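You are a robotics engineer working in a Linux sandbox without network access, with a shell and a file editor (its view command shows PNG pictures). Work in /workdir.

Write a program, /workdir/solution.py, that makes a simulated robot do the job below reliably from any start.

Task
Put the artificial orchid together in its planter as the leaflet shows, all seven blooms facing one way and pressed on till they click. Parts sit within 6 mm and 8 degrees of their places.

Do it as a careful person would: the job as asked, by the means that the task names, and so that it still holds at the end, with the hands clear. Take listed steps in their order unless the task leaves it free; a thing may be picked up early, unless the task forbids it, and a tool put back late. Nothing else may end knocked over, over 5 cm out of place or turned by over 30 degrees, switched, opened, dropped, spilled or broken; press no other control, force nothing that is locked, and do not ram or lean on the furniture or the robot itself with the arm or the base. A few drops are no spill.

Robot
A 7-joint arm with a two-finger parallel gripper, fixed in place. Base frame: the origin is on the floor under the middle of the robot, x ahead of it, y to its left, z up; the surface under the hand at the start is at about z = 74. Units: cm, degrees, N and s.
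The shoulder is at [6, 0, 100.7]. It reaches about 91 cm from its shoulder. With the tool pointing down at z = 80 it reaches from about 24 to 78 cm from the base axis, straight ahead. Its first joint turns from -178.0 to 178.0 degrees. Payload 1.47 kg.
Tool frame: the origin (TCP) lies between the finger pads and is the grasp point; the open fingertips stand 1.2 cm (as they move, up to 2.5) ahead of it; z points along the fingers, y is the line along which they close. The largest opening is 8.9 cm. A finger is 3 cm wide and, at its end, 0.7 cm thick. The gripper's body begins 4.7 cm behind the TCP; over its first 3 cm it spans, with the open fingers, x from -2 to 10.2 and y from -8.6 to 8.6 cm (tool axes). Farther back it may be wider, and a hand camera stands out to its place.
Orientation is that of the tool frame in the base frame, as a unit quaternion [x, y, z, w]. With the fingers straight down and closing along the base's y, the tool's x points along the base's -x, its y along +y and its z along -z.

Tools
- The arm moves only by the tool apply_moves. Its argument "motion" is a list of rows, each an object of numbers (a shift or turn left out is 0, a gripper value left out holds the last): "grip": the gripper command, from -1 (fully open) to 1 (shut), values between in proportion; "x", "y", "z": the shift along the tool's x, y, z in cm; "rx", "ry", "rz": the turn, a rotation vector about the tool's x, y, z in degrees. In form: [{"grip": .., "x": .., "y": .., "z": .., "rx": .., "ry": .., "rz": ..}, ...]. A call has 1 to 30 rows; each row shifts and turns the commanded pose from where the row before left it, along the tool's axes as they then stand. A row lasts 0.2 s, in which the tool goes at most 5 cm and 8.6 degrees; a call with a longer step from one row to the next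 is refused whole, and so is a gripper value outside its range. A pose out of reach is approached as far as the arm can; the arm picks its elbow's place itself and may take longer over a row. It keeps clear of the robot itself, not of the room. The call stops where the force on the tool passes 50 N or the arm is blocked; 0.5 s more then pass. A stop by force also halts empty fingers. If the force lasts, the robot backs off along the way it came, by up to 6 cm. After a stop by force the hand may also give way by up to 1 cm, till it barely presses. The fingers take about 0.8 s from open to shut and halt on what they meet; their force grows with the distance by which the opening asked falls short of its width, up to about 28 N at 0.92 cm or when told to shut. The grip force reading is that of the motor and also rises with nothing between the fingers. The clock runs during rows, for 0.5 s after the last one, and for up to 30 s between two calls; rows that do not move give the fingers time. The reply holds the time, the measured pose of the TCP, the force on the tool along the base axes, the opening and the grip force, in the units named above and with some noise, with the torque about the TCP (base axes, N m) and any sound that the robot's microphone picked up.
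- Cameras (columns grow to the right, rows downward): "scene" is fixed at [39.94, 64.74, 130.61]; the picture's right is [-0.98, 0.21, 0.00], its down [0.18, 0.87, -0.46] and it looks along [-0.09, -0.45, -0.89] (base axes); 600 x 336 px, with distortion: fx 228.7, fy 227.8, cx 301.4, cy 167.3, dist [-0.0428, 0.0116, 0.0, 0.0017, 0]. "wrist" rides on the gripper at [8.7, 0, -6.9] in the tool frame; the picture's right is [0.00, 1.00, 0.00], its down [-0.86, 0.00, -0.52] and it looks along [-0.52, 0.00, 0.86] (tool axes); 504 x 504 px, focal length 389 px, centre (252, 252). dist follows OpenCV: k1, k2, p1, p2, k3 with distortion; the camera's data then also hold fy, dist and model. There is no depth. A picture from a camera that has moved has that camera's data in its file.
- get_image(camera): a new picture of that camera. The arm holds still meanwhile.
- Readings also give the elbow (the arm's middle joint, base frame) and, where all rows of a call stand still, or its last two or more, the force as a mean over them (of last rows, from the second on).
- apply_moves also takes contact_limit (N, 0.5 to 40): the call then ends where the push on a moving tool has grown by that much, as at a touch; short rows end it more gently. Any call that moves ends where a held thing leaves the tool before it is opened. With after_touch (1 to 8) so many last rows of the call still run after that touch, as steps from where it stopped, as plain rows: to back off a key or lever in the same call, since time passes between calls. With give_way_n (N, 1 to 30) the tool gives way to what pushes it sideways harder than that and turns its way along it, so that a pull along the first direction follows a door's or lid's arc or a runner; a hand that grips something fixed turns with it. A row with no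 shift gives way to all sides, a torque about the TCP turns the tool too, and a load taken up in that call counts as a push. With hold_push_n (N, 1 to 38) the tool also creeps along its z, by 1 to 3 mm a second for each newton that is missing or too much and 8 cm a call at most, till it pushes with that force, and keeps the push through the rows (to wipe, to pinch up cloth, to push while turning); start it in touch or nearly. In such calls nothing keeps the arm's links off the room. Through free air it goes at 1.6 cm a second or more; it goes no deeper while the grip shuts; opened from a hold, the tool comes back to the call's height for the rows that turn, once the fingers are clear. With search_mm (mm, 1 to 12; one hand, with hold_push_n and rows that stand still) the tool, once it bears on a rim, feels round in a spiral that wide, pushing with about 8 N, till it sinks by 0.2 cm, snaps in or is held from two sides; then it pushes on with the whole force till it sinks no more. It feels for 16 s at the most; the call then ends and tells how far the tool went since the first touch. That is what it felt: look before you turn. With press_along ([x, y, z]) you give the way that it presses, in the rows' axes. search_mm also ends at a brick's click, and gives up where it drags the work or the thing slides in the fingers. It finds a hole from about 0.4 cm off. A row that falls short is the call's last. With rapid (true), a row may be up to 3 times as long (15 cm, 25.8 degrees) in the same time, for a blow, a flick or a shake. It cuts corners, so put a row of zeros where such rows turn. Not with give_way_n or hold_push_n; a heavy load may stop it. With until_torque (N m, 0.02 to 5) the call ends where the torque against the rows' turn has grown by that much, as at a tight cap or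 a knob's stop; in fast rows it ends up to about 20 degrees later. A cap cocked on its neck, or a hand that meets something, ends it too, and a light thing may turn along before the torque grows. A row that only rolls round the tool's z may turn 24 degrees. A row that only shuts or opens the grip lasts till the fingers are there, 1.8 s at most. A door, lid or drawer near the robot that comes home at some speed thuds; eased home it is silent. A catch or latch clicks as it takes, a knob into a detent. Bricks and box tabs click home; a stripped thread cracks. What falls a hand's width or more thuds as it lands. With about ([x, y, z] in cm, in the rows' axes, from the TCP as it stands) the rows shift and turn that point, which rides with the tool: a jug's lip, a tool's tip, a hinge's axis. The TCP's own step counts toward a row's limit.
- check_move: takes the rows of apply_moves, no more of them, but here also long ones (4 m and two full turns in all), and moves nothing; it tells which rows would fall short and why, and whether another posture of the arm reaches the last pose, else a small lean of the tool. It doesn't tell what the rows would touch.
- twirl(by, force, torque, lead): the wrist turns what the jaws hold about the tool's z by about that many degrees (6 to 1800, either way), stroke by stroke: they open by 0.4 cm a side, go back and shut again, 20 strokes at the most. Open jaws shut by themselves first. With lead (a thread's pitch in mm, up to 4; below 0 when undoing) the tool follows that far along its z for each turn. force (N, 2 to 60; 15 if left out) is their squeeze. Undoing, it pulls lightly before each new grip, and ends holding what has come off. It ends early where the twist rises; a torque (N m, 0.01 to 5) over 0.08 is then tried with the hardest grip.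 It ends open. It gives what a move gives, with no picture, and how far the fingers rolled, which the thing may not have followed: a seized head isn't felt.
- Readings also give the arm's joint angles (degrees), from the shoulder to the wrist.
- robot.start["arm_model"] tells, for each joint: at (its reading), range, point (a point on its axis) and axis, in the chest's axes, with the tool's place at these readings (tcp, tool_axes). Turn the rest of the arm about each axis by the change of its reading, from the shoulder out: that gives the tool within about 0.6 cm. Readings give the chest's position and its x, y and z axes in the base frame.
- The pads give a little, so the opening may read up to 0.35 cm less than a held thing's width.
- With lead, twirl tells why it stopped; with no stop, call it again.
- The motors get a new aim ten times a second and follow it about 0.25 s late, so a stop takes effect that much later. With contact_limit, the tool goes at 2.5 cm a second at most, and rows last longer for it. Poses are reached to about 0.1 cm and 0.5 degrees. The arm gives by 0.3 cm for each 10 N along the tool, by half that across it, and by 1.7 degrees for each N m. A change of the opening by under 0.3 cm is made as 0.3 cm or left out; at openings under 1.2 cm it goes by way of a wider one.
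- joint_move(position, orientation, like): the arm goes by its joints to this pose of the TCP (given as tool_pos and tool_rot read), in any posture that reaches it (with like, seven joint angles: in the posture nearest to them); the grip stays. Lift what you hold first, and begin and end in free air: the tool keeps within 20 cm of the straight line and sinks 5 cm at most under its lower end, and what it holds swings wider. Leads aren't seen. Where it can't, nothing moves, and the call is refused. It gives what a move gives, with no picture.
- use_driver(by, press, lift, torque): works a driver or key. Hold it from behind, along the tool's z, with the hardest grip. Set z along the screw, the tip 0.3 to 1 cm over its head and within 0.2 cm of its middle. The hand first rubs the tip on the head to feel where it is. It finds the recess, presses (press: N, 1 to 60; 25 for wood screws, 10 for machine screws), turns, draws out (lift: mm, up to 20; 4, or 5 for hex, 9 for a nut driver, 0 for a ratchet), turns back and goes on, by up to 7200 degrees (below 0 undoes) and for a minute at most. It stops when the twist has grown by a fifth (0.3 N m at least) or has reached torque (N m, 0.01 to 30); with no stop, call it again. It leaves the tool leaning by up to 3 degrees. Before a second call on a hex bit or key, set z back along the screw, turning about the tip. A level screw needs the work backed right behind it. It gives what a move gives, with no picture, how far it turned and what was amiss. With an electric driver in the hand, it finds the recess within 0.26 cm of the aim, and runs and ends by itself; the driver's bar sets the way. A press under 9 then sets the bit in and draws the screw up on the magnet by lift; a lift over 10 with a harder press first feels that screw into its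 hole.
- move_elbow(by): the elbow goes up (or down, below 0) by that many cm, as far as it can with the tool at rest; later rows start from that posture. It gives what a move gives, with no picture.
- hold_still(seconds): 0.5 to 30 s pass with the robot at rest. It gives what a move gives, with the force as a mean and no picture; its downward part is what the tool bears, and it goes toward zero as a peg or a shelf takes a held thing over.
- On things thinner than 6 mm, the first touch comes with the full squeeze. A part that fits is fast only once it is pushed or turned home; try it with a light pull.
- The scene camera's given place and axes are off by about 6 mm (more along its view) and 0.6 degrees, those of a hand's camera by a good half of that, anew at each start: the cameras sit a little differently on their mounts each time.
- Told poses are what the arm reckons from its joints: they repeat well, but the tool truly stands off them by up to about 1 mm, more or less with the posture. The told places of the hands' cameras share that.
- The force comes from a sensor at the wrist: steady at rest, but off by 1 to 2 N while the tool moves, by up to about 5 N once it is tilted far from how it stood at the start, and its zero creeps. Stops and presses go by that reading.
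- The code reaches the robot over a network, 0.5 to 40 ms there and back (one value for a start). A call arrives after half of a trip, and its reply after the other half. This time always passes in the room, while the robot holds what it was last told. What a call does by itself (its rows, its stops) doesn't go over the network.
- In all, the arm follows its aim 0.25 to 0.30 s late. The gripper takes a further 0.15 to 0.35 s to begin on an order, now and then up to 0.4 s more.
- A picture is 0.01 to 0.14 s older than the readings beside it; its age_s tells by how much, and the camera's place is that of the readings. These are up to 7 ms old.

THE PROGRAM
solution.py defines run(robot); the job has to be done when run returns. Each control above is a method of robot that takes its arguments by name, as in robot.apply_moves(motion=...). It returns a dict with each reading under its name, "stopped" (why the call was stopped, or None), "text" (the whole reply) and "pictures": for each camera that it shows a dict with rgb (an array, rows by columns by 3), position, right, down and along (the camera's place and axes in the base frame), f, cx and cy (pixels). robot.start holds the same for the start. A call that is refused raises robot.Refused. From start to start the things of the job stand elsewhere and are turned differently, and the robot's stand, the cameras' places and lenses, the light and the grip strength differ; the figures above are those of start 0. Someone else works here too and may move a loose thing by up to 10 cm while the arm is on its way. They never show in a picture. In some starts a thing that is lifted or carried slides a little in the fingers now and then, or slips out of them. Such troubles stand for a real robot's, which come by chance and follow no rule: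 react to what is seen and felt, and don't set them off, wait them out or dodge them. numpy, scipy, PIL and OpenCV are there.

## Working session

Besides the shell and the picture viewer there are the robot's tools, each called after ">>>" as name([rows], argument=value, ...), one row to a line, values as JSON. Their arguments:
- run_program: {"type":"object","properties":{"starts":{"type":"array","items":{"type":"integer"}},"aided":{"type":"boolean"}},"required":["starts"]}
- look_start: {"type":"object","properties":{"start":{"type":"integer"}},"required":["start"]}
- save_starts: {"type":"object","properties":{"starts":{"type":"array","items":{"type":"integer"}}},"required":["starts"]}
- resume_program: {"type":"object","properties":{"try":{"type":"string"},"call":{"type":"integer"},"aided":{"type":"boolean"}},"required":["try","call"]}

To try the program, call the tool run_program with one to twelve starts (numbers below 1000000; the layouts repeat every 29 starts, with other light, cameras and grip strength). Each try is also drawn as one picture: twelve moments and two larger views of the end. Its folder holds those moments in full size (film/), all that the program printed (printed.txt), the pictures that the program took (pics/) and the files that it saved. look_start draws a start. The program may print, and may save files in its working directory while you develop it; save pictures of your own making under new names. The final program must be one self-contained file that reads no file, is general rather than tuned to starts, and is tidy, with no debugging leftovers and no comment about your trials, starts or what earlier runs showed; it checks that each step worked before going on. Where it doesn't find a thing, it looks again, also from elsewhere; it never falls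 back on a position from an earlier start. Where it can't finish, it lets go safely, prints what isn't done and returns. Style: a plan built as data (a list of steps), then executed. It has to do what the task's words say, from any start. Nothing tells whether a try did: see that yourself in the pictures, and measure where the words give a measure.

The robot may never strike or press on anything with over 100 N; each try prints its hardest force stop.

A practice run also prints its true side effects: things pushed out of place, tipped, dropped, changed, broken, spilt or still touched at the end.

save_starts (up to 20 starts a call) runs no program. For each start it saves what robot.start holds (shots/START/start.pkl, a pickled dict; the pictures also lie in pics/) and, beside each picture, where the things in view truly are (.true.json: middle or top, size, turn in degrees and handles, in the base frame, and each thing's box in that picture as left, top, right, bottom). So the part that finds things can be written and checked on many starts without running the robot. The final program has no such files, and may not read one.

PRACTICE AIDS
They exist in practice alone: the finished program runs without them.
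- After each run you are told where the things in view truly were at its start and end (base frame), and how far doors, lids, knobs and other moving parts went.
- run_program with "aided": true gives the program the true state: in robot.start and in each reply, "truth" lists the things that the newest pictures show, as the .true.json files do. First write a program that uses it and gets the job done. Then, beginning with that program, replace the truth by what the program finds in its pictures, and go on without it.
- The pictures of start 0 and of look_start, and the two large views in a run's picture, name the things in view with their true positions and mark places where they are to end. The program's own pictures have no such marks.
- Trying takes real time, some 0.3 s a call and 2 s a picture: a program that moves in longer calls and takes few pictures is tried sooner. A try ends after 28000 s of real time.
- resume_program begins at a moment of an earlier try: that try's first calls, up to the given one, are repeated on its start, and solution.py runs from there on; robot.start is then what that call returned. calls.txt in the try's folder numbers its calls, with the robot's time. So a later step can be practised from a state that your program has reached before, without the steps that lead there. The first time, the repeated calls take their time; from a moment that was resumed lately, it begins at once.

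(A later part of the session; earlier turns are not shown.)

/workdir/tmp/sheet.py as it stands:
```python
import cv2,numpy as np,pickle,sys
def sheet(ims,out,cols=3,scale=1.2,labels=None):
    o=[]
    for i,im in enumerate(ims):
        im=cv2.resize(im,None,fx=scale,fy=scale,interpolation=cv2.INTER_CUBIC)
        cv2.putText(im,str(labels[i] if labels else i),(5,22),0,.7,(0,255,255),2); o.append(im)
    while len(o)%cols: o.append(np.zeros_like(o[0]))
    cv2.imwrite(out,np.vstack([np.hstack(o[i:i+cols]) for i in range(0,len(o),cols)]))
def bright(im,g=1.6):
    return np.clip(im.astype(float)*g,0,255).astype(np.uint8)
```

```bash
cd /workdir; cat prog/d1_planning.py prog/d2_grasps.py
```

```text
# ---------------------------------------------------------------- keeping clear
FAR = 6.0


def ball_room(things, centres, radii):
    """The least gap, up to FAR, between the things and each set of balls; centres is (sets, balls, 3)."""
    least = np.full(len(centres), FAR)
    middles = centres.mean(1)
    sizes = (length(centres - middles[:, None]) + radii).max(1, initial=0)
    for thing in things:
        near = thing.distance(middles) - sizes < least
        gaps = thing.distance(centres[near].reshape(-1, 3)).reshape(-1, len(radii)) - radii
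        least[near] = np.minimum(least[near], gaps.min(1))
    return least


def hand_room(things, tools, width):
    """The least gap between the things and the hand at each of the tool poses."""
    balls = np.r_[hand_balls(round(width, 1), True), ARM_BALLS[-3:, 1:]]
    finger = balls[:, 3] < 0.6
    return np.minimum(*(ball_room(things, apply(tools, group[:, :3]), group[:, 3])
                        for group in (balls[finger], balls[~finger])))


def arm_centres(frames):
    links = frames[:, ARM_BALLS[:, 0].astype(int)]
    return np.einsum('nkij,kj->nki', links[..., :3, :3], ARM_BALLS[:, 1:4]) + links[..., :3, 3]


class Space:
    """The free space for the arm with the hand at one opening, perhaps holding a part."""

    def __init__(self, things, width, load=None):
        self.things, self.hand = list(things), hand_balls(round(width, 1))
        if load is not None:
            self.hand = np.r_[self.hand, np.insert(thin_out(load, 1.0), 3, 0.5, 1)]

    def arm_room(self, q):
        """The least gap between the arm's links and the things, or the robot itself."""
        frames = link_frames(q)
        arm, radii = arm_centres(frames), ARM_BALLS[:, 4]
        hand = apply(frames[:, 6], self.hand[:, :3])
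        base = np.broadcast_to(BASE_BALLS[:, :3], (len(arm), len(BASE_BALLS), 3))
        inner, inner_radii = np.concatenate([base, arm[:, :12]], 1), np.r_[BASE_BALLS[:, 3], radii[:12]]
        to_hand = length(hand[:, :, None] - inner[:, None]) - self.hand[:, 3:] - inner_radii
        to_wrist = length(arm[:, 11:, None] - inner[:, None, :9]) - radii[11:, None] - inner_radii[:9]
        own = np.minimum(to_hand.min((1, 2)), to_wrist.min((1, 2)))
        return np.minimum(ball_room(self.things, arm[:, :-3], radii[:-3]), np.where(own < 1, own - 1, 99))

    def tool_room(self, tools):
        balls = np.r_[self.hand, ARM_BALLS[-3:, 1:]]
        return ball_room(self.things, apply(np.asarray(tools), balls[:, :3]), balls[:, 3])

    def room(self, q):
        return np.minimum(self.arm_room(q), self.tool_room(link_frames(q)[:, 6]))

    def stances(self, T, near, ways=(), keep=6, step=6.0, travel_weight=1.0):
        """The best clear postures for tool pose T, with costs; the tool can go on by each shift in ways."""
        q = postures(T, step)
        if len(q):
            q = q[limit_room(q) > 4]
        if not len(q):
            return q, np.zeros(0)
        cost = awkwardness(q) + travel_weight * travel(q, near)
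        order = np.argsort(cost)[:40]
        q, cost = q[order], cost[order]
        ok = self.arm_room(q) > 1.5
        end = q
        for way in ways:
            passed = follow(end, way)
            end = passed[-1]
            ok &= (limit_room(passed).min(0) > 4) & (self.arm_room(end) > 1.0)
            ok &= np.abs(np.diff(passed, axis=0)).max((0, 2)) < 12
            cost = cost + awkwardness(end)
        order = np.flatnonzero(ok)[np.argsort(cost[ok])][:keep]
        return q[order], cost[order]

    def route(self, start, goal, lean=180):
        """Postures that lead from start to goal in straight joint moves, well clear of things, or None."""
        ends = np.array([start, goal])
        end_tools, end_room = link_frames(ends)[:, 6], self.room(ends)

        def clear(a, b):
            q = a + np.linspace(0, 1, 2 + int(np.abs(b - a).sum() / 4))[:, None] * (b - a)
            tools = link_frames(q)[:, 6]
            away = length(tools[:, None, :3, 3] - end_tools[:, :3, 3])
            need = np.minimum(3.5, (np.minimum(0.7 * end_room, end_room - 0.1) + 0.15 * away).min(1))
            if angle(tools[:, :3, 2], -Z).max() > max(min(lean, 105), angle(end_tools[:, :3, 2], -Z).max() + 3):
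                return False
            return all((self.room(q[part]) >= need[part]).all() for part in (np.s_[::5], np.s_[:]))

        if clear(start, goal):
            return [goal]
        nodes = [start, goal]
        for q, T in zip(ends, end_tools):
            for way in (Z, unit(Z - T[:3, 2]), unit(Z + unit((SHOULDER - T[:3, 3]) * (1, 1, 0)))):
                nodes += list(follow(q, 32 * way, 4)[[2, 4, 6, 8], 0])
        random = np.random.default_rng(0)
        verdicts = {}
        for spread in (0, 25, 50, 80):
            mix = random.random((60 if spread else 0, 1))
            extra = start * mix + goal * (1 - mix) + random.normal(0, 1, (len(mix), 7)) * spread
            extra = np.r_[nodes[2:], extra] if not spread else extra
            extra = extra[(limit_room(extra) > 4) & (self.room(extra) > 3)]
            nodes = (nodes if spread else nodes[:2]) + list(extra[np.argsort(awkwardness(extra))][:24])
            path = lazy_search(np.array(nodes), clear, verdicts)
            if path:
                return path
        return None


def travel(a, b):
    """A cost for going from one posture to another."""
    change = np.abs(np.asarray(a) - b)
    return 0.7 * change.max(-1) + 0.1 * change.sum(-1)


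def lazy_search(nodes, clear, verdicts, patience=120):
    """The cheapest chain from node 0 to node 1; links are tested only when they are about to be used."""
    cost = travel(nodes[:, None], nodes[None]) + 25
    queue, done, tests = [(0, 0, [0])], set(), 0
    while queue and tests < patience:
        _, spent, chain = heapq.heappop(queue)
        here = chain[-1]
        if here in done:
            continue
        if len(chain) > 1:
            link = tuple(sorted(chain[-2:]))
            if link not in verdicts:
                verdicts[link] = clear(*nodes[list(link)])
                tests += 1
            if not verdicts[link]:
                continue
        if here == 1:
            return list(nodes[chain[1:]])
        done.add(here)
        for i in set(range(len(nodes))) - done:
            total = spent + cost[here, i]
            heapq.heappush(queue, (total + (cost[i, 1] if i != 1 else 0), total, chain + [i]))
    return None


# ---------------------------------------------------------------- grasps
class Grasps:
    """Tool poses in a part's frame, with the part's width there, the opening to come with, and a cost for each."""

    def __init__(self, name, shape, width, play, options):
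        self.name, self.width, self.opening = name, width, width + play
        poses, costs = (np.array(a) for a in zip(*options))
        own = [Thing('own', np.eye(4), shape)]
        room = np.min([hand_room(own, poses @ shift(0, 0, -back), self.opening) for back in (0, 1, 2.5)], 0)
        ok = (room > 0.18) & (hand_room(own, poses, width + 0.3) > 0.03)
        self.poses = np.concatenate([poses[ok], poses[ok] @ turn(Z, 180)])
        self.costs = np.tile((costs + tightness(room, 0.4))[ok], 2)


def tightness(room, ample=0.9):
    return 60 * np.maximum(0, ample - room)


def pinch(point, approach, closing, width, across, depth):
    """The tool pose that has the point between the pads, so far off their middle and so far behind their tips."""
    return frame(approach, closing, point) @ shift(-across, 0, depth - fingertip(width))


def pad_contact(G, points, width):
    """Which of the points lie between the pads."""
    x, _, z = apply(inverse(G), points).T
    return (np.abs(x) < 1.3) & (z < fingertip(width) - 0.25) & (z > fingertip(width) - 3.2)


def round_grasps(low, high, width, azimuths, elevations, enough):
    """Grasps across a stretch of the z axis; they cost more the less of it lies between the pads."""
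    axis, options = np.outer(np.arange(low + 0.05, high, 0.1), Z), []
    for azimuth, elevation in grid(azimuths, elevations):
        turned = turn(Z, azimuth) @ turn(Y, -elevation)
        for across, depth in grid(np.arange(-1.6, 1.7, 0.4), (-0.1, 0.2, 0.5, 0.9, 1.4)):
            G = pinch(axis.mean(0), -turned[:3, 0], turned[:3, 1], width, across, depth)
            contact = 0.1 * pad_contact(G, axis, width).sum()
            if contact > enough / 2 and pad_contact(G @ shift(0, 0, -0.15), axis, width).sum() > 3:
                options.append((G, 40 * max(0, 1 - contact / enough)))
    return options


def leaf_grasps(shape):
    widest = shape.halves.argmax()
    edges = shape.rib[widest] + shape.fold * shape.halves[widest] * shape.normals[widest]
    width = 2 * shape.halves[widest]
    by_edges = [(pinch(edges, turn(Y, lean)[:3, :3] @ -Z, Y, width, across, depth),
                 0.15 * abs(lean) + 10 * abs(across) + 10 * abs(depth - 1.1))
                for lean, across, depth in grid(range(-180, 180, 15), (-0.5, 0, 0.5), (0.6, 1.1))]
    by_faces = []
    for i, side, lean in itertools.product(range(3, 11), (1, -1), range(-45, 46, 15)):
        out = unit(side * Y + shape.fold * shape.normals[i])
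        normal = np.cross(out, np.cross(shape.normals[i], out))
        middle = shape.rib[i] + 0.5 * shape.halves[i] * out - 0.15 * normal
        by_faces.append((pinch(middle, turn(normal, lean)[:3, :3] @ -out, normal, 0.6, 0, 0.4 * shape.halves[i]),
                         70 + 0.3 * abs(lean)))
    by_collar = [(G, cost + 20) for G, cost in round_grasps(0, 2, 2 * COLLAR, range(0, 360, 15), range(-45, 61, 15), 1.6)]
    return [Grasps('edges', shape, width, 1.6, by_edges), Grasps('collar', shape, 2 * COLLAR, 1.0, by_collar),
            Grasps('faces', shape, 0.6, 1.6, by_faces)]


def spike_grasps(shape):
    top = shape.stem[1, 2]
    line = np.concatenate([np.linspace(a, b, round(10 * length(b - a))) for a, b in zip(shape.stem, shape.stem[1:])])
    by_bend = []
    for lean, across, drop in grid(range(-90, 31, 15), np.arange(-1.2, 1.3, 0.4), np.arange(-2, 3, 0.5)):
        G = pinch((top - drop) * Z, turn(Y, lean)[:3, :3] @ -Z, Y, 0.56, across, 0.5)
        held = line[pad_contact(G, line, 0.56)]
        if len(held) > 15:
            by_bend.append((G, 0.2 * abs(lean) + max(0, 35 - len(held)) + 3 * abs(drop - 0.5)))
    by_stem = [(G, cost + 60) for z in (4.5, 7.5) for G, cost in
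               round_grasps(z - 1.5, z + 1.5, 0.56, range(0, 360, 30), range(-45, 61, 15), 2.6)]
    return [Grasps('bend', shape, 0.56, 1.6, by_bend), Grasps('stem', shape, 0.56, 1.2, by_stem)]


def bloom_grasps(shape):
    by_cap = []
    for lean, across, depth in grid(range(-90, 16, 15), np.arange(-1, 1.1, 0.2), (0.3, 0.6, 0.9)):
        G = pinch(1.1 * Z, turn(Y, lean)[:3, :3] @ -Z, Y, 2 * CAP, across, depth)
        contact = 0.1 * pad_contact(G, np.outer(np.arange(0.05, 1.75, 0.1), Z), 2 * CAP).sum()
        if contact > 0.7:
            by_cap.append((G, 0.6 * abs(lean) + 25 * max(0, 1.1 - contact) + 10 * abs(across)))
    return [Grasps('cap', shape, 2 * CAP, 1.3, by_cap)]


def moss_grasps(shape):
    options = [(pinch((x, 0, 0), turn(Y, lean)[:3, :3] @ -Z, Y, 5.6, 0, 1.2), 12 * abs(x) + abs(lean))
               for x, lean in grid(range(-4, 5), (0, -15, 15))]
    return [Grasps('sides', shape, 5.6, play, options) for play in (1.8, 0.9)]


@functools.lru_cache(None)
def grasps_of(kind):
    makers = {'leaf': leaf_grasps, 'spike': spike_grasps, 'bloom': bloom_grasps, 'moss': moss_grasps}
    return makers[kind.split()[-1]](SHAPES[kind])


STANDOFF = 5.0


def raised(T, height):
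    return shift(0, 0, height) @ T


def backed(T, distance):
    return T @ shift(0, 0, -distance)


def clearance_costs(things, tools, opening, moves):
    """Costs for having the hand at each of the tool poses and at the poses that the moves make of it."""
    lean = angle(tools[:, :3, 2], -Z)
    room = np.where(lean < 97, FAR, 0)
    for move in moves:
        ok = room > 0.15
        room[ok] = np.minimum(room[ok], hand_room(things, move(tools[ok]), opening))
    return np.where(room > 0.15, tightness(room) + 0.2 * lean + 0.6 * np.maximum(0, lean - 60), np.inf)


APPROACH = [functools.partial(backed, distance=d) for d in (0, 1.5, 3, STANDOFF)]
ASCENT = [functools.partial(raised, height=h) for h in (1.5, 3, STANDOFF)]


def blindness(shape, poses):
    """Costs for grasps from which the camera has a poor view of an upright part's foot."""
    cameras = poses @ MOUNT
    eyes = cameras[:, :3, 3]
    lines = eyes[:, None] - unit(eyes)[:, None] * np.maximum(0, length(eyes) - 4)[:, None, None] * np.linspace(0, 1, 30)[:, None]
    hidden = shape.distance(lines.reshape(-1, 3)).reshape(len(eyes), -1).min(1) < 0.25
    return 30 * hidden + 1.5 * np.maximum(0, angle(cameras[:, :3, 2], -Z) - 40) + 3 * np.maximum(0, angle(cameras[:, :3, 2], -eyes) - 25)


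class Transfer:
    """A way to take a part and set it at a goal, or so much short of it as the hand needs."""

    def __init__(self, family, grasp, goal, short, cost):
        self.family, self.grasp, self.goal, self.short, self.cost = family, grasp, goal, short, cost


def pick_ways(tool):
    return backed(tool, STANDOFF), [STANDOFF * tool[:3, 2], STANDOFF * Z]


def place_ways(tool):
    return raised(tool, STANDOFF), [-STANDOFF * Z, -STANDOFF * tool[:3, 2]]


def plan_transfer(part, goals, others, near, shorts=(0,), fitting=True):
    """The best way to take the part from where it is to one of the goal poses, or None."""
    options = []
    for family in grasps_of(part.kind):
        costs = family.costs + clearance_costs(others, part.T @ family.poses, family.opening, APPROACH + ASCENT)
        poses, costs = family.poses[np.isfinite(costs)], costs[np.isfinite(costs)]
        if not len(poses):
            continue
        costs = costs + fitting * blindness(part.shape, poses)
        for goal, short in itertools.product(goals, shorts):
            total = costs + 40 * short + 20 * (short > 0) + clearance_costs(
                others, raised(goal, short) @ poses, family.opening, APPROACH + ASCENT)
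            options += [Transfer(family, poses[i], goal, short, total[i]) for i in np.flatnonzero(np.isfinite(total))]
    known, best = {}, None

    def reach_cost(tool, ways):
        key = (ways, tuple((tool[:3, :3] * 10).round().flat), tuple((tool[:3, 3] / 4).round()))
        if key not in known:
            known[key] = min(Space(others, 4).stances(ways(tool)[0], near, ways(tool)[1], travel_weight=0.1)[1], default=np.inf)
        return known[key]
    for option in sorted(options, key=lambda option: option.cost):
        if (best and option.cost > best.cost - 10) or len(known) > (40 if best else 200):
            break
        option.cost += 0.5 * reach_cost(part.T @ option.grasp, pick_ways)
        if np.isfinite(option.cost):
            option.cost += 0.5 * reach_cost(raised(option.goal, option.short) @ option.grasp, place_ways)
        if option.cost < (best.cost if best else np.inf):
            best = option
    return best
```

```bash
cd /workdir; cat prog/e_vision.py
```

```text
# ---------------------------------------------------------------- pictures
MOUNT = frame((-0.517, 0, 0.856), (-0.856, 0, -0.517), (8.68, 0, -6.93))


class Camera:
    """The hand camera's place on the tool and its colour balance, both found anew in each run."""

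    def __init__(self):
        self.mount, self.gain = MOUNT, np.ones(3, np.float32)

    def balance(self, views):
        """Makes the table top, the darkest of the common colours, a grey of 70."""
        pixels = np.concatenate([cv2.blur(v.raw, (7, 7))[::6, ::6][~v.fingers[::6, ::6]] for v in views])
        logs = np.log(pixels + 1)
        tone = np.c_[logs[:, 1] / 3, logs[:, [0, 2]] - logs[:, 1:2]]
        tried = tone[::80]
        crowd = cKDTree(tone).query_ball_point(tried, 0.06, return_length=True)
        dark = tried[:, 0] < tried[crowd > 0.35 * crowd.max(), 0].min() + 0.1
        table = length(tone - tried[(crowd * dark).argmax()]) < 0.1
        self.gain = (70 / np.median(pixels[table], 0)).astype(np.float32)


def ramp(value, low, high):
    return np.clip((value - low) / (high - low), 0, 1)


def sample(image, pixels):
    """The image's values at any array of pixels; zero outside."""
    flat = pixels.reshape(-1, 2).astype(np.float32)
    rows = np.concatenate([flat, np.zeros((256 - len(flat) % 256, 2), np.float32)]).reshape(-1, 256, 2)
    values = cv2.remap(image, rows, None, cv2.INTER_LINEAR).reshape((-1,) + image.shape[2:])
    return values[:len(flat)].reshape(pixels.shape[:-1] + image.shape[2:])


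class View:
    """A picture of the hand camera, with the tool's pose and the hand's opening as they were."""

    def __init__(self, camera, picture, tool_place, width):
        self.camera, self.raw, self.load = camera, picture['rgb'].astype(np.float32), []
        self.focal, self.centre = picture['f'], np.array([picture['cx'], picture['cy']]) - 0.5
        self.size = np.array(self.raw.shape[1::-1])
        self.tool = pose((frame(picture['along'], picture['down'], 0) @ inverse(MOUNT))[:3, :3], tool_place)
        tip, half = fingertip(width), width / 2
        self.hand = Thing('hand', self.tool, Block(*[box for side in (1, -1) for box in (
            (shift(0, side * (half + 0.45), tip - 1.9), (1.62, 0.5, 2.02)),
            (shift(0, side * (half + 1.0), tip - 2.6), (1.2, 0.7, 1.7)),
            (shift(0, side * (half + 2.1), tip - 6), (1.8, 2.2, 2.4)))]))

    @property
    def T(self):
        return self.tool @ self.camera.mount

    def project(self, points):
        T = self.T
        local = (points - T[:3, 3]) @ T[:3, :3]
        return self.focal * local[..., :2] / np.maximum(local[..., 2:], 0.5) + self.centre

    def scale(self, point):
        """Pixels to a cm at that point."""
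        return self.focal / max(3, np.dot(point - self.T[:3, 3], self.T[:3, 2]))

    def covers(self, pixels, margin=0):
        return ((pixels > margin) & (pixels < self.size - 1 - margin)).all(-1)

    def shows(self, thing):
        pixels = self.project(apply(thing.T, thing.shape.hull))
        ahead = (apply(thing.T, thing.shape.hull) - self.T[:3, 3]) @ self.T[:3, 2] > 1
        return ahead.any() and (pixels[ahead].max(0) > 0).all() and (pixels[ahead].min(0) < self.size).all()

    def silhouette(self, T, pieces, zoom=1):
        mask = np.zeros(self.size[::-1] * zoom, np.uint8)
        corners = (self.project(apply(T, np.concatenate(pieces))) + 0.5) * zoom - 0.5
        corners = np.round(np.clip(corners, -9000, 9000) * 16).astype(np.int32)
        for piece in np.split(corners, np.cumsum([len(piece) for piece in pieces[:-1]], dtype=int)):
            cv2.fillConvexPoly(mask, cv2.convexHull(piece), 1, cv2.LINE_8, 4)
        return mask

    def shadow(self, things, grow=0):
        """The pixels that the things cover."""
        mask = np.zeros(self.size[::-1], np.uint8)
        for thing in things:
            if self.shows(thing):
                mask |= self.silhouette(thing.T, thing.shape.pieces)
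        return cv2.dilate(mask, np.ones((2 * grow + 1,) * 2, np.uint8)) > 0

    def depths(self, things):
        """For each pixel, about how far the nearest of the things is."""
        depths = np.full(self.size[::-1], 999, np.float32)
        pieces = [apply(thing.T, piece) for thing in things if self.shows(thing) for piece in thing.shape.pieces]
        away = [length(piece.mean(0) - self.T[:3, 3]) for piece in pieces]
        for i in np.argsort(away)[::-1]:
            corners = np.clip(self.project(pieces[i]), -9000, 9000).round().astype(np.int32)
            cv2.fillConvexPoly(depths, cv2.convexHull(corners), float(away[i]))
        return cv2.erode(depths, np.ones((7, 7), np.uint8))

    def fingers(self):
        """The pixels that the hand and its load cover."""
        return self.shadow([self.hand] + self.load, 6)

    def image(self):
        return self.raw * self.camera.gain

    def colours(self):
        """How surely each pixel has each of the colours that matter."""
        r, g, b = cv2.split(cv2.GaussianBlur(self.image, (0, 0), 0.7))
        total = r + g + b + 30
        plain = 1 - ramp((np.maximum(np.maximum(r, g), b) - np.minimum(np.minimum(r, g), b)) / total, 0.06, 0.09)
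        return {'green': ramp(np.minimum(2 * g - r - b, 3 * (g - r)) / total, 0.04, 0.10),
                'pink': ramp((np.minimum(r, b) - g) / total, 0.01, 0.05),
                'wood': ramp((r - b) / total, 0.06, 0.09) * ramp(r - g, 0, 8) * ramp(g - b, 0, 8),
                'white': ramp(g, 115, 145) * plain,
                'table': ramp(g, 35, 45) * (1 - ramp(g, 95, 110)) * plain}


# ---------------------------------------------------------------- fitting shapes to edges
def outline(view, T, pieces):
    """Points on the outline of the pieces, in their own frame, with their outward directions in the picture."""
    corners = np.concatenate(pieces)
    pixels = view.project(apply(T, corners)).astype(np.float32)
    starts = np.cumsum([0] + [len(piece) for piece in pieces])
    rings = [a + cv2.convexHull(pixels[a:b], returnPoints=False)[:, 0] for a, b in zip(starts, starts[1:])]
    i, j = np.concatenate(rings), np.concatenate([np.roll(ring, -1) for ring in rings])
    shown = view.covers(pixels[i], -150) & view.covers(pixels[j], -150)
    i, j = i[shown], j[shown]
    sides = pixels[j] - pixels[i]
    run = np.r_[0, np.cumsum(length(sides))]
    at = np.arange(1, run[-1], max(2.0, 0.15 * view.scale(apply(T, corners.mean(0)))))
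    k = np.searchsorted(run, at) - 1
    part = ((at - run[k]) / (run[k + 1] - run[k]))[:, None]
    normals = unit(sides[k, ::-1] * (1, -1))
    beyond = (pixels[i[k]] + part * sides[k])[:, None] + normals[:, None] * np.array([[1.1], [2.5]])
    free = sample(view.silhouette(T, pieces, 2), np.round(2 * beyond + 0.5)).max(1) == 0
    return (corners[i[k]] * (1 - part) + corners[j[k]] * part)[free], normals[free]


def nearest_edges(view, pixels, normals, reach, colour):
    """The offset along each normal to the likeliest edge, and how clear that is. With no colour, light must end."""
    steps = np.arange(-round(reach) - 3, round(reach) + 3.1, 0.5)
    probes = pixels[:, None] + normals[:, None] * steps[:, None]
    slope = 2 * ndimage.gaussian_filter1d(sample(view.image, probes), 1.4, axis=1, order=1, mode='nearest')
    slope = length(slope) if colour else np.maximum(0, -slope[..., 0])
    inner = slope[:, 6:-6]
    clear = (inner >= slope[:, 5:-7]) & (inner >= slope[:, 7:-5])
    clear = clear * inner / (inner + 6) * (1 - 0.3 * np.abs(steps[6:-6]) / reach)
    if colour:
        sure = sample(view.colours[colour], probes)
        clear *= np.maximum(sure[:, 2:-10], sure[:, 4:-8]) * (1 - 0.45 * np.minimum(sure[:, 10:-2], sure[:, 11:-1]))
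    rows, best = np.arange(len(pixels)), clear.argmax(1)
    before, peak, after = (slope[rows, best + k] for k in (5, 6, 7))
    between_steps = np.clip((before - after) / (2 * (before - 2 * peak + after) - 1e-6), -1, 1)
    return steps[best + 6] + 0.5 * between_steps, clear[rows, best]


class Sight:
    """What one view shows of one thing, given the other things that may hide it or blend with it."""

    def __init__(self, view, thing, others):
        self.view, self.thing = view, thing
        self.screens = [view.hand] + [t for t in others if isinstance(t.shape, Block) and t.kind != 'room']
        self.depths = view.depths([t for t in others if isinstance(t.shape, Part)])

    def visible(self, points, margin):
        eye, pixels = self.view.T[:3, 3], self.view.project(points)
        ok = self.view.covers(pixels, margin) & ((points - eye) @ self.view.T[:3, 2] > 3)
        ok &= sample(self.depths, pixels.round()) > length(points - eye) + 0.7
        for screen in self.screens:
            ok &= ~screen.shape.crosses(screen.local(eye), screen.local(points))
        return ok

    def expected(self, T):
        """For each colour, the points of the thing at pose T that should show as edges, and their normals."""
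        view, shape = self.view, self.thing.shape
        if isinstance(shape, Block):
            at, along, dark = np.moveaxis(view.project(apply(T, shape.marks)), 1, 0)
            normals = unit((along - at)[:, ::-1] * (1, -1))
            yield None, shape.marks[:, 0], normals * np.sign(dots(normals, dark - at))[:, None]
            return
        depth = {colour: length(apply(T, spots.mean(0)) - view.T[:3, 3]) for colour, spots in shape.spots.items()}
        nearer = []
        for colour in sorted(depth, key=depth.get):
            points, normals = outline(view, T, shape.coloured[colour])
            if nearer and len(points):
                free = sample(view.silhouette(T, nearer), view.project(apply(T, points))) == 0
                points, normals = points[free], normals[free]
            yield colour, points, normals
            nearer = nearer + shape.coloured[colour]

    def match(self, T, reach):
        """Finds edges within reach (cm) of the expected ones. Tells how many were expected."""
        self.scale = self.view.scale(apply(T, self.thing.shape.middle))
        reach = np.clip(reach * self.scale, 2, 30)
        found, count = [np.zeros((0, 7))], 0
        for colour, points, normals in self.expected(T):
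            if not len(points):
                continue
            pixels = self.view.project(apply(T, points))
            ok = self.visible(apply(T, points), 5)
            if ok.any():
                off, clear = nearest_edges(self.view, pixels[ok], normals[ok], reach, colour)
                found.append(np.c_[points[ok], normals[ok], pixels[ok] + off[:, None] * normals[ok]][clear > 0.25])
                count += ok.sum()
        self.points, self.normals, self.edges = np.split(np.concatenate(found), [3, 5], axis=1)
        self.reach = reach
        return count

    def misses(self, T):
        return dots(self.view.project(apply(T, self.points)) - self.edges, self.normals)

    def equations(self, T, pivot, margin=0):
        """Weighted misses, and their slopes: for a nudge about the pivot, the margin and a nudge of the camera."""
        C, world = self.view.T, apply(T, self.points)
        local = (world - C[:3, 3]) @ C[:3, :3]
        pull = np.c_[self.normals, -dots(self.normals, local[:, :2]) / local[:, 2]] * self.view.focal / local[:, 2:]
        push, lever = pull @ C[:3, :3].T @ pivot[:3, :3], (world - pivot[:3, 3]) @ pivot[:3, :3]
        miss = self.misses(T) + margin
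        weight = 0.5 / np.sqrt(1 + (miss / max(0.6, self.reach / 4)) ** 2)
        slopes = np.c_[push, np.radians(np.cross(lever, push)), np.ones(len(miss)), -pull, -np.radians(np.cross(local, pull))]
        return miss * weight, slopes * weight[:, None]


FREE = (3, 3, 3, 30, 30, 30)
LEVEL = (3, 3, 0.05, 0.1, 0.1, 30)


def fit(thing, views, others, spread=FREE, reaches=(1.0, 0.6, 0.3, 0.15, 0.1), pivot=None):
    """The pose near thing.T that suits the edges best, the share of edges that agree, and their number.

    spread tells how far the thing may shift along and turn about the axes of the pivot.
    """
    pivot = shift(thing.middle) if pivot is None else pivot
    others = [other for other in others if other is not thing]
    sights = [Sight(view, thing, others) for view in views if view.shows(thing)]
    T, held, v, count = thing.T, inverse(pivot) @ thing.T, np.zeros(7), 0
    stiff = 1 / np.r_[spread, 0.4] ** 2  # the seventh unknown is a margin, in pixels, by which all edges stand out
    for reach in reaches if sights else ():
        count = sum(sight.match(T, reach) for sight in sights)
        trust = min(1, 80 / (count + 1))
        for _ in range(4):
            miss, slopes = map(np.concatenate, zip(*(sight.equations(T, pivot @ shift(v[:3]), v[6]) for sight in sights)))
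            J = slopes[:, :7]
            v = v - np.linalg.solve(trust * J.T @ J + np.diag(stiff), trust * J.T @ miss + stiff * v)
            T = pivot @ nudge(v) @ held
    agree = sum((np.abs(sight.misses(T)) < max(1.2, 0.08 * sight.scale)).sum() for sight in sights)
    return T, agree / max(count, 1), count


def calibrate(camera, things, views, others):
    """Finds the camera's mount together with the poses of some level blocks."""
    sights = [[Sight(view, thing, [t for t in others if t is not thing]) for view in views if view.shows(thing)]
              for thing in things]
    stiff = 1 / np.r_[np.tile((3, 3, 0.005, 0.02, 0.02, 30), len(things)), 0.5, 0.5, 0.5, 0.5, 0.5, 0.5] ** 2
    starts = [upright(*thing.place[:2], TABLE + PATTERNS[thing.kind][1], yaw_of(thing.T)) for thing in things]
    v = np.concatenate([offset(T, thing.T) for T, thing in zip(starts, things)] + [offset(MOUNT, camera.mount)])
    for reach in (1.0, 0.6, 0.3, 0.2, 0.1, 0.1):
        for thing, group in zip(things, sights):
            for sight in group:
                sight.match(thing.T, min(reach, 0.25) if thing.kind == 'moss' else reach)
        for _ in range(3):
            A, b = np.diag(stiff), stiff * v
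            for k, (thing, group) in enumerate(zip(things, sights)):
                miss, J = map(np.concatenate, zip(*(sight.equations(thing.T, thing.T) for sight in group)))
                J, columns = np.delete(J, 6, 1), np.r_[6 * k:6 * k + 6, -6:0]
                A[np.ix_(columns, columns)] += J.T @ J
                b[columns] += J.T @ miss
            v = v - np.linalg.solve(A, b)
            camera.mount = MOUNT @ nudge(v[-6:])
            for k, thing in enumerate(things):
                thing.T = starts[k] @ nudge(v[6 * k:6 * k + 6])


# ---------------------------------------------------------------- finding things
class Chart:
    """The table seen from above, put together from views, in cells of half a cm."""
    CELL = 0.5
    XS, YS = np.arange(-30, 115, CELL), np.arange(-100, 115, CELL)

    def __init__(self, views):
        self.views = views

    def layer(self, colour, z):
        """The mean of that colour in the plane at height z, and how many views see each cell."""
        points = np.stack(np.broadcast_arrays(self.XS, self.YS[:, None], z), -1)
        total, seen = np.zeros((2,) + points.shape[:2], np.float32)
        for view in self.views:
            pixels, free = view.project(points), (~view.fingers).astype(np.float32)
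            total += sample(view.colours[colour] * free, pixels)
            seen += sample(free, pixels)
        return total / np.maximum(seen, 0.01), seen

    def peaks(self, colour, z, boxes, yaws, count):
        """The level poses at which the colour best suits a pattern of boxes (x from, x to, half y, weight)."""
        layer, seen = self.layer(colour, z)
        layer = np.where(seen > 0.5, layer, 0.3).astype(np.float32)
        radius = max(math.hypot(max(-box[0], box[1]), box[2]) for box in boxes)
        x, y = np.meshgrid(*[np.arange(-int(radius / self.CELL), int(radius / self.CELL) + 1) * self.CELL] * 2)
        best, best_yaw = np.full(layer.shape, -9.0), np.zeros(layer.shape)
        for yaw in yaws:
            u, v = x * cos(yaw) + y * sin(yaw), y * cos(yaw) - x * sin(yaw)
            pattern, taken = np.zeros(x.shape, np.float32), np.zeros(x.shape, bool)
            for low, high, half, weight in boxes:
                box = (u >= low) & (u <= high) & (np.abs(v) <= half) & ~taken
                pattern[box], taken = weight / box.sum(), taken | box
            score = cv2.filter2D(layer, -1, pattern)
            best_yaw[score > best] = yaw
            best = np.maximum(best, score)
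        rows, columns = np.nonzero((best == ndimage.maximum_filter(best, 7)) & (best > 0.25))
        order = np.argsort(-best[rows, columns])[:count]
        return [(best[i, j], upright(self.XS[j], self.YS[i], z, best_yaw[i, j]))
                for i, j in zip(rows[order], columns[order])]


def patch(half_x, half_y):
    """The pattern of a rectangle of one colour with none of it round about."""
    return [(-half_x + 1.2, half_x - 1.2, half_y - 1.2, 0.3), (-half_x, half_x, half_y, 0.7),
            (-half_x - 1.5, half_x + 1.5, half_y + 1.5, -1)]


PATTERNS = {  # colour, height of the top, pattern
    'planter': ('white', 7, [(-8.6, 8.6, 2.9, 0), (-10, 10, 4.4, 1), (-12, 12, 6.4, -1)]),
    'leaflet': ('white', 0, [(0, 3, 21, 1), (0, 3, 24, -0.5), (-3, 0, 24, -0.7)]),
    'moss': ('green', 4, patch(8.5, 2.8)),
    'leaf rack': ('wood', 3, patch(13.5, 4.5)),
    'bloom rack': ('wood', 1.2, patch(13, 5.4)),
    'spike rack': ('wood', 3, patch(12, 4.5)),
}


def find_block(kind, views, others):
    """The likeliest block of that kind as it stands on the table, with a score, or None."""
    colour, height, boxes = PATTERNS[kind]
    yaws = range(0, 360, 4) if kind == 'leaflet' else range(0, 180, 4)
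    tries = {'moss': [shift(x, y, 0) for x, y in grid([0, -0.6, 0.6], [0, -0.6, 0.6])],
             'leaf rack': [np.eye(4), turn(Z, 180)]}.get(kind, [np.eye(4)])
    reaches = (0.4, 0.3, 0.15) if kind == 'moss' else (2, 1, 0.5, 0.3)
    best = None
    for match, T in Chart(views).peaks(colour, TABLE + height, boxes, yaws, 4):
        if any(other.distance(T[None, :3, 3] - Z)[0] < 0 for other in others if isinstance(other.shape, Block)):
            continue
        for change in tries:
            thing = Thing(kind, T @ change)
            thing.T, agree, count = fit(thing, views, others, (3, 3, 0.3, 0.5, 0.5, 30), reaches, shift(thing.place))
            thing.score = agree + match
            if count > 40 and thing.score > (best.score if best else 0.9):
                best = thing
            if agree > 0.9:
                break
    return best


def find_racked(rack, views, others):
    """The parts that stand in a rack. The rack is turned end for end if that suits them better."""
    ways = []
    for flip in (0, 180):
        parts = [Thing(kind, rack.T @ turn(Z, flip) @ T @ turn(Y, 2)) for kind, T in RACKS[rack.kind]]
        for part in parts:
            part.T, agree, count = fit(part, views, others, (0.2, 0.2, 0.1, 2, 2, 4), (0.6, 0.3, 0.2), part.T)
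            part.score = agree * count / (count + 15)
        ways.append((sum(part.score ** 2 for part in parts), flip, parts))
    _, flip, parts = max(ways)
    rack.T = rack.T @ turn(Z, flip)
    return [part for part in parts if part.score > {'leaf rack': 0.7, 'spike rack': 0.5}.get(rack.kind, 0.15)]


class Field:
    """For the cells round a spot: how far they lie, as the views see them, from pixels of a colour."""
    CELL = 0.4

    def __init__(self, views, colour, low, high, others):
        self.low = low
        axes = [np.arange(a, b, self.CELL) for a, b in zip(low, high)]
        points = np.stack(np.meshgrid(*axes, indexing='ij'), -1).astype(np.float32)
        flat = points.reshape(-1, 3)
        blocks = [t for t in others if isinstance(t.shape, Block) and t.distance(flat[::97]).min() < 12]
        total, seen = np.full(len(flat), 0.1), np.full(len(flat), 0.25)
        for view in views:
            pixels = view.project(flat)
            if not view.covers(pixels[::97]).any():
                continue
            blind = view.fingers | view.shadow([t for t in others if t.kind == 'moss' or isinstance(t.shape, Part)], 2)
            gap = cv2.distanceTransform(((view.colours[colour] < 0.5) | blind).astype(np.uint8), cv2.DIST_L2, 3)
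            gap, free = sample(np.dstack([gap, ~blind]).astype(np.float32), pixels).T
            gap = np.sqrt(np.minimum(gap / view.scale((low + high) / 2), 2))
            for block in blocks:
                if block.kind != 'room':
                    behind = np.flatnonzero(sample(view.shadow([block]).astype(np.uint8), pixels) * free * gap)
                    free[behind[block.shape.crosses(block.local(view.T[:3, 3]), block.local(flat[behind]))]] = 0
            total, seen = total + gap * free, seen + free
        self.cost = np.pad((total / seen).reshape(points.shape[:3]), 1, constant_values=1.5)

    def at(self, points):
        cells = np.clip(((points - self.low) / self.CELL + 1.5).astype(int), 0, np.array(self.cost.shape) - 1)
        return self.cost[cells[..., 0], cells[..., 1], cells[..., 2]]


def likely_poses(shape, fields, spot, up):
    """Two poses of a part near the spot, with about that side up, at which its points have the right colours."""
    random = np.random.default_rng(0)
    corners = spread_out(shape.hull, 12) - shape.middle

    def cost(R, middles):
        hover = np.abs(middles[:, 2] + (R[:, 2] @ corners.T).min(1) - TABLE)
        return 0.01 * hover + 0.5 * np.maximum(0, 0.55 - R[:, 2] @ up) + sum(
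            fields[colour].at((spots - shape.middle) @ R.transpose(0, 2, 1) + middles[:, None]).mean(1)
            for colour, spots in shape.spots.items())
    R = Rotation.random(36000, random).as_matrix()
    R = R[R[:, 2] @ up > 0.55]
    middles = spot + random.uniform(-1, 1, (len(R), 3)) * (6, 6, 0)
    middles[:, 2] = TABLE - (R[:, 2] @ corners.T).min(1) + random.exponential(1, len(R))
    costs = cost(R, middles)
    for keep, size in zip(np.geomspace(400, 40, 30).astype(int), np.geomspace(1.2, 0.12, 30)):
        best = np.argsort(costs)[:keep]
        R, middles, costs = R[best], middles[best], costs[best]
        for _ in range(4):
            tried_R = Rotation.from_rotvec(random.normal(0, 0.2 * size, (keep, 3))).as_matrix() @ R
            tried_middles = middles + random.normal(0, 0.7 * size, (keep, 3))
            tried = cost(tried_R, tried_middles)
            better = tried < costs
            R[better], middles[better], costs[better] = tried_R[better], tried_middles[better], tried[better]
    poses = [pose(R[i], middles[i] - R[i] @ shape.middle) for i in np.argsort(costs)]
    return poses[:1] + [T for T in poses if apart(T, poses[0])[1] > 25][:1]


def stray_spots(views, colour, others):
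    """Places on the table where the views show that colour though no known thing lies there, largest first."""
    points = []
    for view in views:
        known = view.shadow([t for t in others if t.kind == 'moss' or isinstance(t.shape, Part)], 4)
        known |= view.fingers | view.shadow([t for t in others if t.kind == 'leaflet'], 2)
        rows, columns = np.nonzero(((view.colours[colour] > 0.7) & ~known)[::2, ::2])
        rays = np.c_[(2 * np.c_[columns, rows] - view.centre) / view.focal, np.ones(len(rows))] @ view.T[:3, :3].T
        rays = rays[rays[:, 2] < -0.3]
        points.append(thin_out(view.T[:3, 3] + rays * (TABLE + 2 - view.T[2, 3]) / rays[:, 2:], 0.5))
    points = np.concatenate(points)
    points, spots = points[length(points[:, :2]) < 100], []
    while len(points):
        crowd = cKDTree(points).query_ball_point(points, 6, return_length=True)
        if crowd.max() < 12:
            break
        spots.append(points[length(points - points[crowd.argmax()]) < 6].mean(0))
        points = points[length(points - spots[-1]) > 8]
    return spots


def find_part(kinds, views, others, spot):
    """The part of one of those kinds that lies loose near the spot, or None."""
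    size = max(length(SHAPES[kind].hull - SHAPES[kind].middle).max() for kind in kinds)
    low = np.r_[spot[:2] - size - 6, TABLE - 0.3]
    high = np.r_[spot[:2] + size + 6, TABLE + 14]
    fields = {colour: Field(views, colour, low, high, others) for colour in SHAPES[kinds[0]].spots}
    found = [Thing(kind, T) for kind in kinds for up in (X, Y, Z, -X, -Y, -Z)
             for T in likely_poses(SHAPES[kind], fields, spot, up)]
    for keep, reaches in ((4, (0.8, 0.4)), (1, (0.8, 0.5, 0.3, 0.2))):
        for thing in found:
            thing.T, agree, count = fit(thing, views, others, reaches=reaches)
            thing.score = agree * count / (count + 15)
        found = sorted(found, key=lambda thing: -thing.score)[:keep]
    return found[0] if found[0].score > 0.55 else None
```

```bash
cd /workdir; cat prog/f_control.py src/dev3.py src/s1.py; cat tmp/lib.py
```

```text
# ---------------------------------------------------------------- moving the robot
class Arm:
    """Moves the robot and keeps its last reading."""

    def __init__(self, robot):
        self.robot, self.reading, self.grip = robot, robot.start, -1.0

    @property
    def tool(self):
        return pose(Rotation.from_quat(self.reading['tool_rot']).as_matrix(), self.reading['tool_pos'])

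    @property
    def joints(self):
        return np.array(self.reading['joint angles'], float)

    @property
    def width(self):
        return self.reading['gripper_width']

    @property
    def force(self):
        return np.array(self.reading['force'], float)

    def call(self, control, **arguments):
        """Runs one control and tells why it stopped early, if it did."""
        self.reading = getattr(self.robot, control)(**arguments)
        return self.reading['stopped']

    def move(self, *goals, step=4.0, rest=1, **options):
        """Takes the tool through the poses in straight lines."""
        rows, here = [], self.tool
        for goal in goals:
            distance, twist = apart(here, goal)
            for T in between(here, goal, max(1, math.ceil(distance / step), math.ceil(twist / min(8, 8 * step)))):
                rows.append(dict(zip(('x', 'y', 'z', 'rx', 'ry', 'rz'), offset(here, T).tolist()), grip=self.grip))
                here = T
        rows += [{'grip': self.grip}] * rest
        for first in range(0, len(rows), 30):
            if self.call('apply_moves', motion=rows[first:first + 30], **options):
                break
        return self.reading['stopped']

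    def set_hand(self, width):
        self.grip = float(np.clip(1 - 2 * width / OPEN, -1, 1))
        self.call('apply_moves', motion=[{'grip': self.grip}])

    def swing(self, goal):
        """Goes to a posture by the joints, in short stages. Tells whether the arm kept to them."""
        start = self.joints
        stages = math.ceil(np.abs(goal - start).max() / 45)
        for q in start + np.outer(np.arange(1, stages + 1) / stages, goal - start):
            T = tool_at(q)
            try:
                stopped = self.call('joint_move', position=T[:3, 3].tolist(), like=q.tolist(),
                                    orientation=Rotation.from_matrix(T[:3, :3]).as_quat().tolist())
            except self.robot.Refused:
                return False
            if stopped or np.abs(self.joints - q).max() > 15:
                return False
        return True
import pickle, time
LOG = []
def lifted(T,h): return shift(0,0,h)@T
def tipgrasp(z,y,p,w): return frame(z,y,p)@shift(0,0,-fingertip(w))
class Dev(Arm):
    held=None
    def __init__(s,robot,file):
        Arm.__init__(s,robot);s.camera=Camera()
        d=pickle.load(open(file,'rb'))
        s.camera.mount,s.camera.gain=d[:2];s.things=[Thing(k,T) for k,T in d[2]]
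        if not any(t.kind=='room' for t in s.things): s.things.append(Thing('room',np.eye(4)))
        if len(d)>3:
            s.grip=d[3]
            if d[4] is not None: s.held=s.things[d[4]];s.G=d[5]
    def save(s,name):
        pickle.dump((s.camera.mount,s.camera.gain,[(t.kind,t.T) for t in s.things],s.grip,s.things.index(s.held) if s.held else None,getattr(s,'G',None)),open(name+'.pkl','wb'))
        print('saved',name,s.reading['time_s'])
    def the(s,kind): return [t for t in s.things if t.kind==kind]
    def say(s,tag):
        r=s.reading;print(f"{tag}: t={r['time_s']} p={r['tool_pos']} F={r['force']} M={r['wrist_torque']} w={r['gripper_width']}",
            [l[:150] for l in r['text'].split('\n') if not l.startswith(('time_s','tool_','force','wrist_t','gripper_w','grasp_f','joint ang','elbow','chest','joints allow','mean force'))] or '')
    def space(s):
        return Space([t for t in s.things if t is not s.held],s.width,apply(s.G,s.held.shape.skin) if s.held else None)
    def go(s,Ts,ways=()):
        Ts=[Ts] if isinstance(Ts,np.ndarray) and Ts.ndim==2 else Ts
        sp=s.space();opts=[]
        for i,T in enumerate(Ts):
            if sp.tool_room([T])[0]<.3: continue
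            q,c=sp.stances(T,s.joints,ways,keep=2);opts+=[(cc,i,qq) for cc,qq in zip(c,q)]
        opts.sort(key=lambda o:o[0])
        for c,i,q in opts[:5]:
            path=sp.route(s.joints,q)
            if path and all(s.swing(p) for p in path): return i
        print('go failed',len(opts),[sp.tool_room([T]) for T in Ts]);raise Trouble
    def snap(s,name=''):
        s.call('hold_still',seconds=.5);p=s.robot.get_image(camera='wrist')['pictures']['wrist']
        v=View(s.camera,p,s.reading['tool_pos'],s.width)
        if s.held: s.held.T=v.tool@s.G
        LOG.append([name,p,{k:x for k,x in s.reading.items() if k not in ('pictures','truth')},None]);s.note()
        return v
    def note(s):
        LOG[-1][3]=(s.camera.mount,s.camera.gain,[(t.kind,t.T) for t in s.things]);pickle.dump(LOG,open('ex.pkl','wb'))
    def refit(s,t,views,spread=(.3,.3,.3,3,3,3),reaches=(.6,.3,.15,.1),pivot=None):
        T,ag,n=fit(t,views,s.things,spread,reaches,pivot);print('   fit',t.kind,(T[:3,3]-t.place).round(2),offset(t.T,T)[3:].round(1),round(ag,2),n);t.T=T;s.note();return ag
    def inhand(s,v,spread=(.3,.05,.3,2,10,2)):
        s.refit(s.held,[v],spread,pivot=v.tool@shift(0,0,fingertip(s.width)-1));s.G=inverse(v.tool)@s.held.T
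    def take(s,t):
        s.set_hand(0);s.held=t;s.G=inverse(s.tool)@t.T;s.say('shut')
    def drop(s,w):
        s.held.T=s.tool@s.G;s.held=None;s.set_hand(w)
    def exact(s,T,step=1.):
        s.move(T,step=step);s.move(T,step=.3)
    def look(s,p,dist,az,tilt,name=''):
        Ts=[frame(-d,X+.01*Y,p+dist*d)@turn(Z,r)@inverse(MOUNT) for d in [np.array([sin(tilt)*cos(az),sin(tilt)*sin(az),cos(tilt)])] for r in range(0,360,30)]
        s.go(Ts);return s.snap(name)
def aim(eye,target,roll):
    return frame(np.subtract(target,eye),X+.01*Y,eye)@turn(Z,roll)@inverse(CAM0)
def best_go(a,Ts):
    sp=Space(a.things,a.width)
    opts=[]
    Ts=np.array(Ts);Ts=Ts[sp.tool_room(Ts)>2]
    for T in Ts:
        q,c=sp.stances(T,a.joints,keep=2,step=12.)
        opts+=list(zip(c,q))
    opts.sort(key=lambda o:o[0])
    for c,q in opts[:4]:
        path=sp.route(a.joints,q)
        if path and all(a.swing(p) for p in path): return True
    print('failed',len(opts));return False
def polar(r,az,z): return np.array([r*cos(az),r*sin(az),z])
def run(robot):
    a=Dev(robot);truth={}
    a.move(lifted(a.tool,117-a.tool[2,3]),rest=0)
    SHAPES['all']=Block((shift(75,0,88),(50,120,14)),(shift(0,80,88),(40,50,14)))
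    a.things=[WORLD['room'],Thing('all',np.eye(4))]
    views=[(polar(52,az,130),polar(55,az,74)) for az in (-48,-16,16,48,80)]+[(polar(75,az,124),polar(67,az,74)) for az in (64,32,0,-32)]
    if math.degrees(math.atan2(a.tool[1,3],a.tool[0,3]))>16: views=views[4::-1]+views[:4:-1]
    def shot(name):
        a.call('hold_still',seconds=.5);p=robot.get_image(camera='wrist')
        LOG.append((name,p['pictures']['wrist'],{k:v for k,v in a.reading.items() if k not in ('pictures','truth')}))
        for t in p['truth']:
            if isinstance(t,dict): truth[t['name'],tuple(t['centre'])]=t
    t0=time.time()
    for e,t in views:
        if best_go(a,[aim(e,t,r) for r in range(0,360,45)]): shot('survey')
    print(time.time()-t0,a.reading['time_s'])
    T=list(truth.values())
    a.things=[WORLD['room']]
    for t in T:
        big=t['name']=='leaflet' or 'spike' in t['name']
        if t['name']=='leaflet': print(t)
        r=max(t['size'])/2 if t['name']=='leaflet' else None
        h=(t['size'][0]/2+1,t['size'][1]/2+1,t['size'][2]/2+1) if t['tilt']<10 else (7,7,4)
        SHAPES['b']=Block((np.eye(4),h));a.things.append(Thing('b',upright(*t['centre'],t['yaw'])))
    m=[t for t in T if t['name']=='moss block']
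    if m and any(t['name']=='leaflet' for t in T):
        c=np.array(m[0]['centre'])+2*Z;az0=math.degrees(math.atan2(c[1],c[0]))
        for k,(daz,tilt,roll) in enumerate(((180,30,90),(90,25,0),(0,15,-90),(-90,25,0))):
            Ts=[]
            for d in (24,28,33):
                for da in (0,25,-25):
                    e=c+d*np.array([sin(tilt)*cos(az0+daz+da),sin(tilt)*sin(az0+daz+da),cos(tilt)])
                    down=-polar(1,az0+(90,90,0,-90)[k]+(60,0,0,0)[k],0)
                    Ts.append(frame(c-e,down,e)@inverse(CAM0))
                if best_go(a,Ts[-3:]): shot('moss');break
    print(time.time()-t0,a.reading['time_s'])
    pickle.dump(LOG,open('ex.pkl','wb'));pickle.dump(T,open('truth.pkl','wb'))
import glob,json,pickle,sys,time
for _f in sorted(glob.glob('/workdir/prog/*.py')): exec(compile(open(_f).read(),_f,'exec'))
sys.path.insert(0,'/workdir/tmp')
from sheet import sheet
def rundir(s): return sorted(glob.glob(f'/workdir/runs/0[12][0189]_start{s}'))[-1]
def rawlog(s): return pickle.load(open(rundir(s)+'/ex.pkl','rb'))
def truth_of(s): return pickle.load(open(rundir(s)+'/truth.pkl','rb'))
NAME={'stone planter':'planter','moss block':'moss','leaf block':'leaf rack','spike block':'spike rack','bloom peg block':'bloom rack','leaflet':'leaflet','long leaf':'long leaf','short leaf':'short leaf','short flower spike':'short spike','tall flower spike':'tall spike','orchid bloom':'bloom'}
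def views_of(L,cam=None):
    cam=cam or Camera();V=[]
    for n,p,r in L:
        v=View(cam,p,r['tool_pos'],r['gripper_width']);v.name=n;V.append(v)
    return cam,V
def draw(v,things,S=1,g=.7,pts=()):
    im=cv2.resize(((np.clip(v.image[:,:,::-1],0,255)/255.)**g*255).astype('u1'),None,fx=S,fy=S,interpolation=cv2.INTER_CUBIC)
    for t in things:
        if t.kind=='room' or np.dot(t.middle-v.T[:3,3],v.T[:3,2])<3: continue
        for c,p,n in Sight(v,t,[]).expected(t.T):
            for q in v.project(apply(t.T,p)):
                if np.abs(q).max()<2000: cv2.circle(im,(int((q[0]+.5)*S),int((q[1]+.5)*S)),1 if S>1 else 0,(0,0,255) if 'short' not in t.kind else (255,255,0),-1)
    for q in pts: cv2.circle(im,(int((q[0]+.5)*S),int((q[1]+.5)*S)),1,(255,0,0),-1)
    return im
def crop(v,t,things,S=3,R=None):
    im=draw(v,things,S);c=(v.project(t.middle)*S).astype(int);R=R or 200
    im=cv2.copyMakeBorder(im,R,R,R,R,0);c=np.clip(c,0,504*S)
    return im[c[1]:c[1]+2*R,c[0]:c[0]+2*R]
def central(V,t): return sorted(V,key=lambda v:length(v.project(t.middle)-(252,200))+1000*(np.dot(t.middle-v.T[:3,3],v.T[:3,2])<3))
def loadblk(s,name='blk'):
    cam,V=views_of(rawlog(s));cam.mount,cam.gain,th=pickle.load(open(f'/workdir/tmp/{name}{s}.pkl','rb'))
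    return cam,V,[v for v in V if v.name=='survey'],[Thing(k,T) for k,T in th]
```

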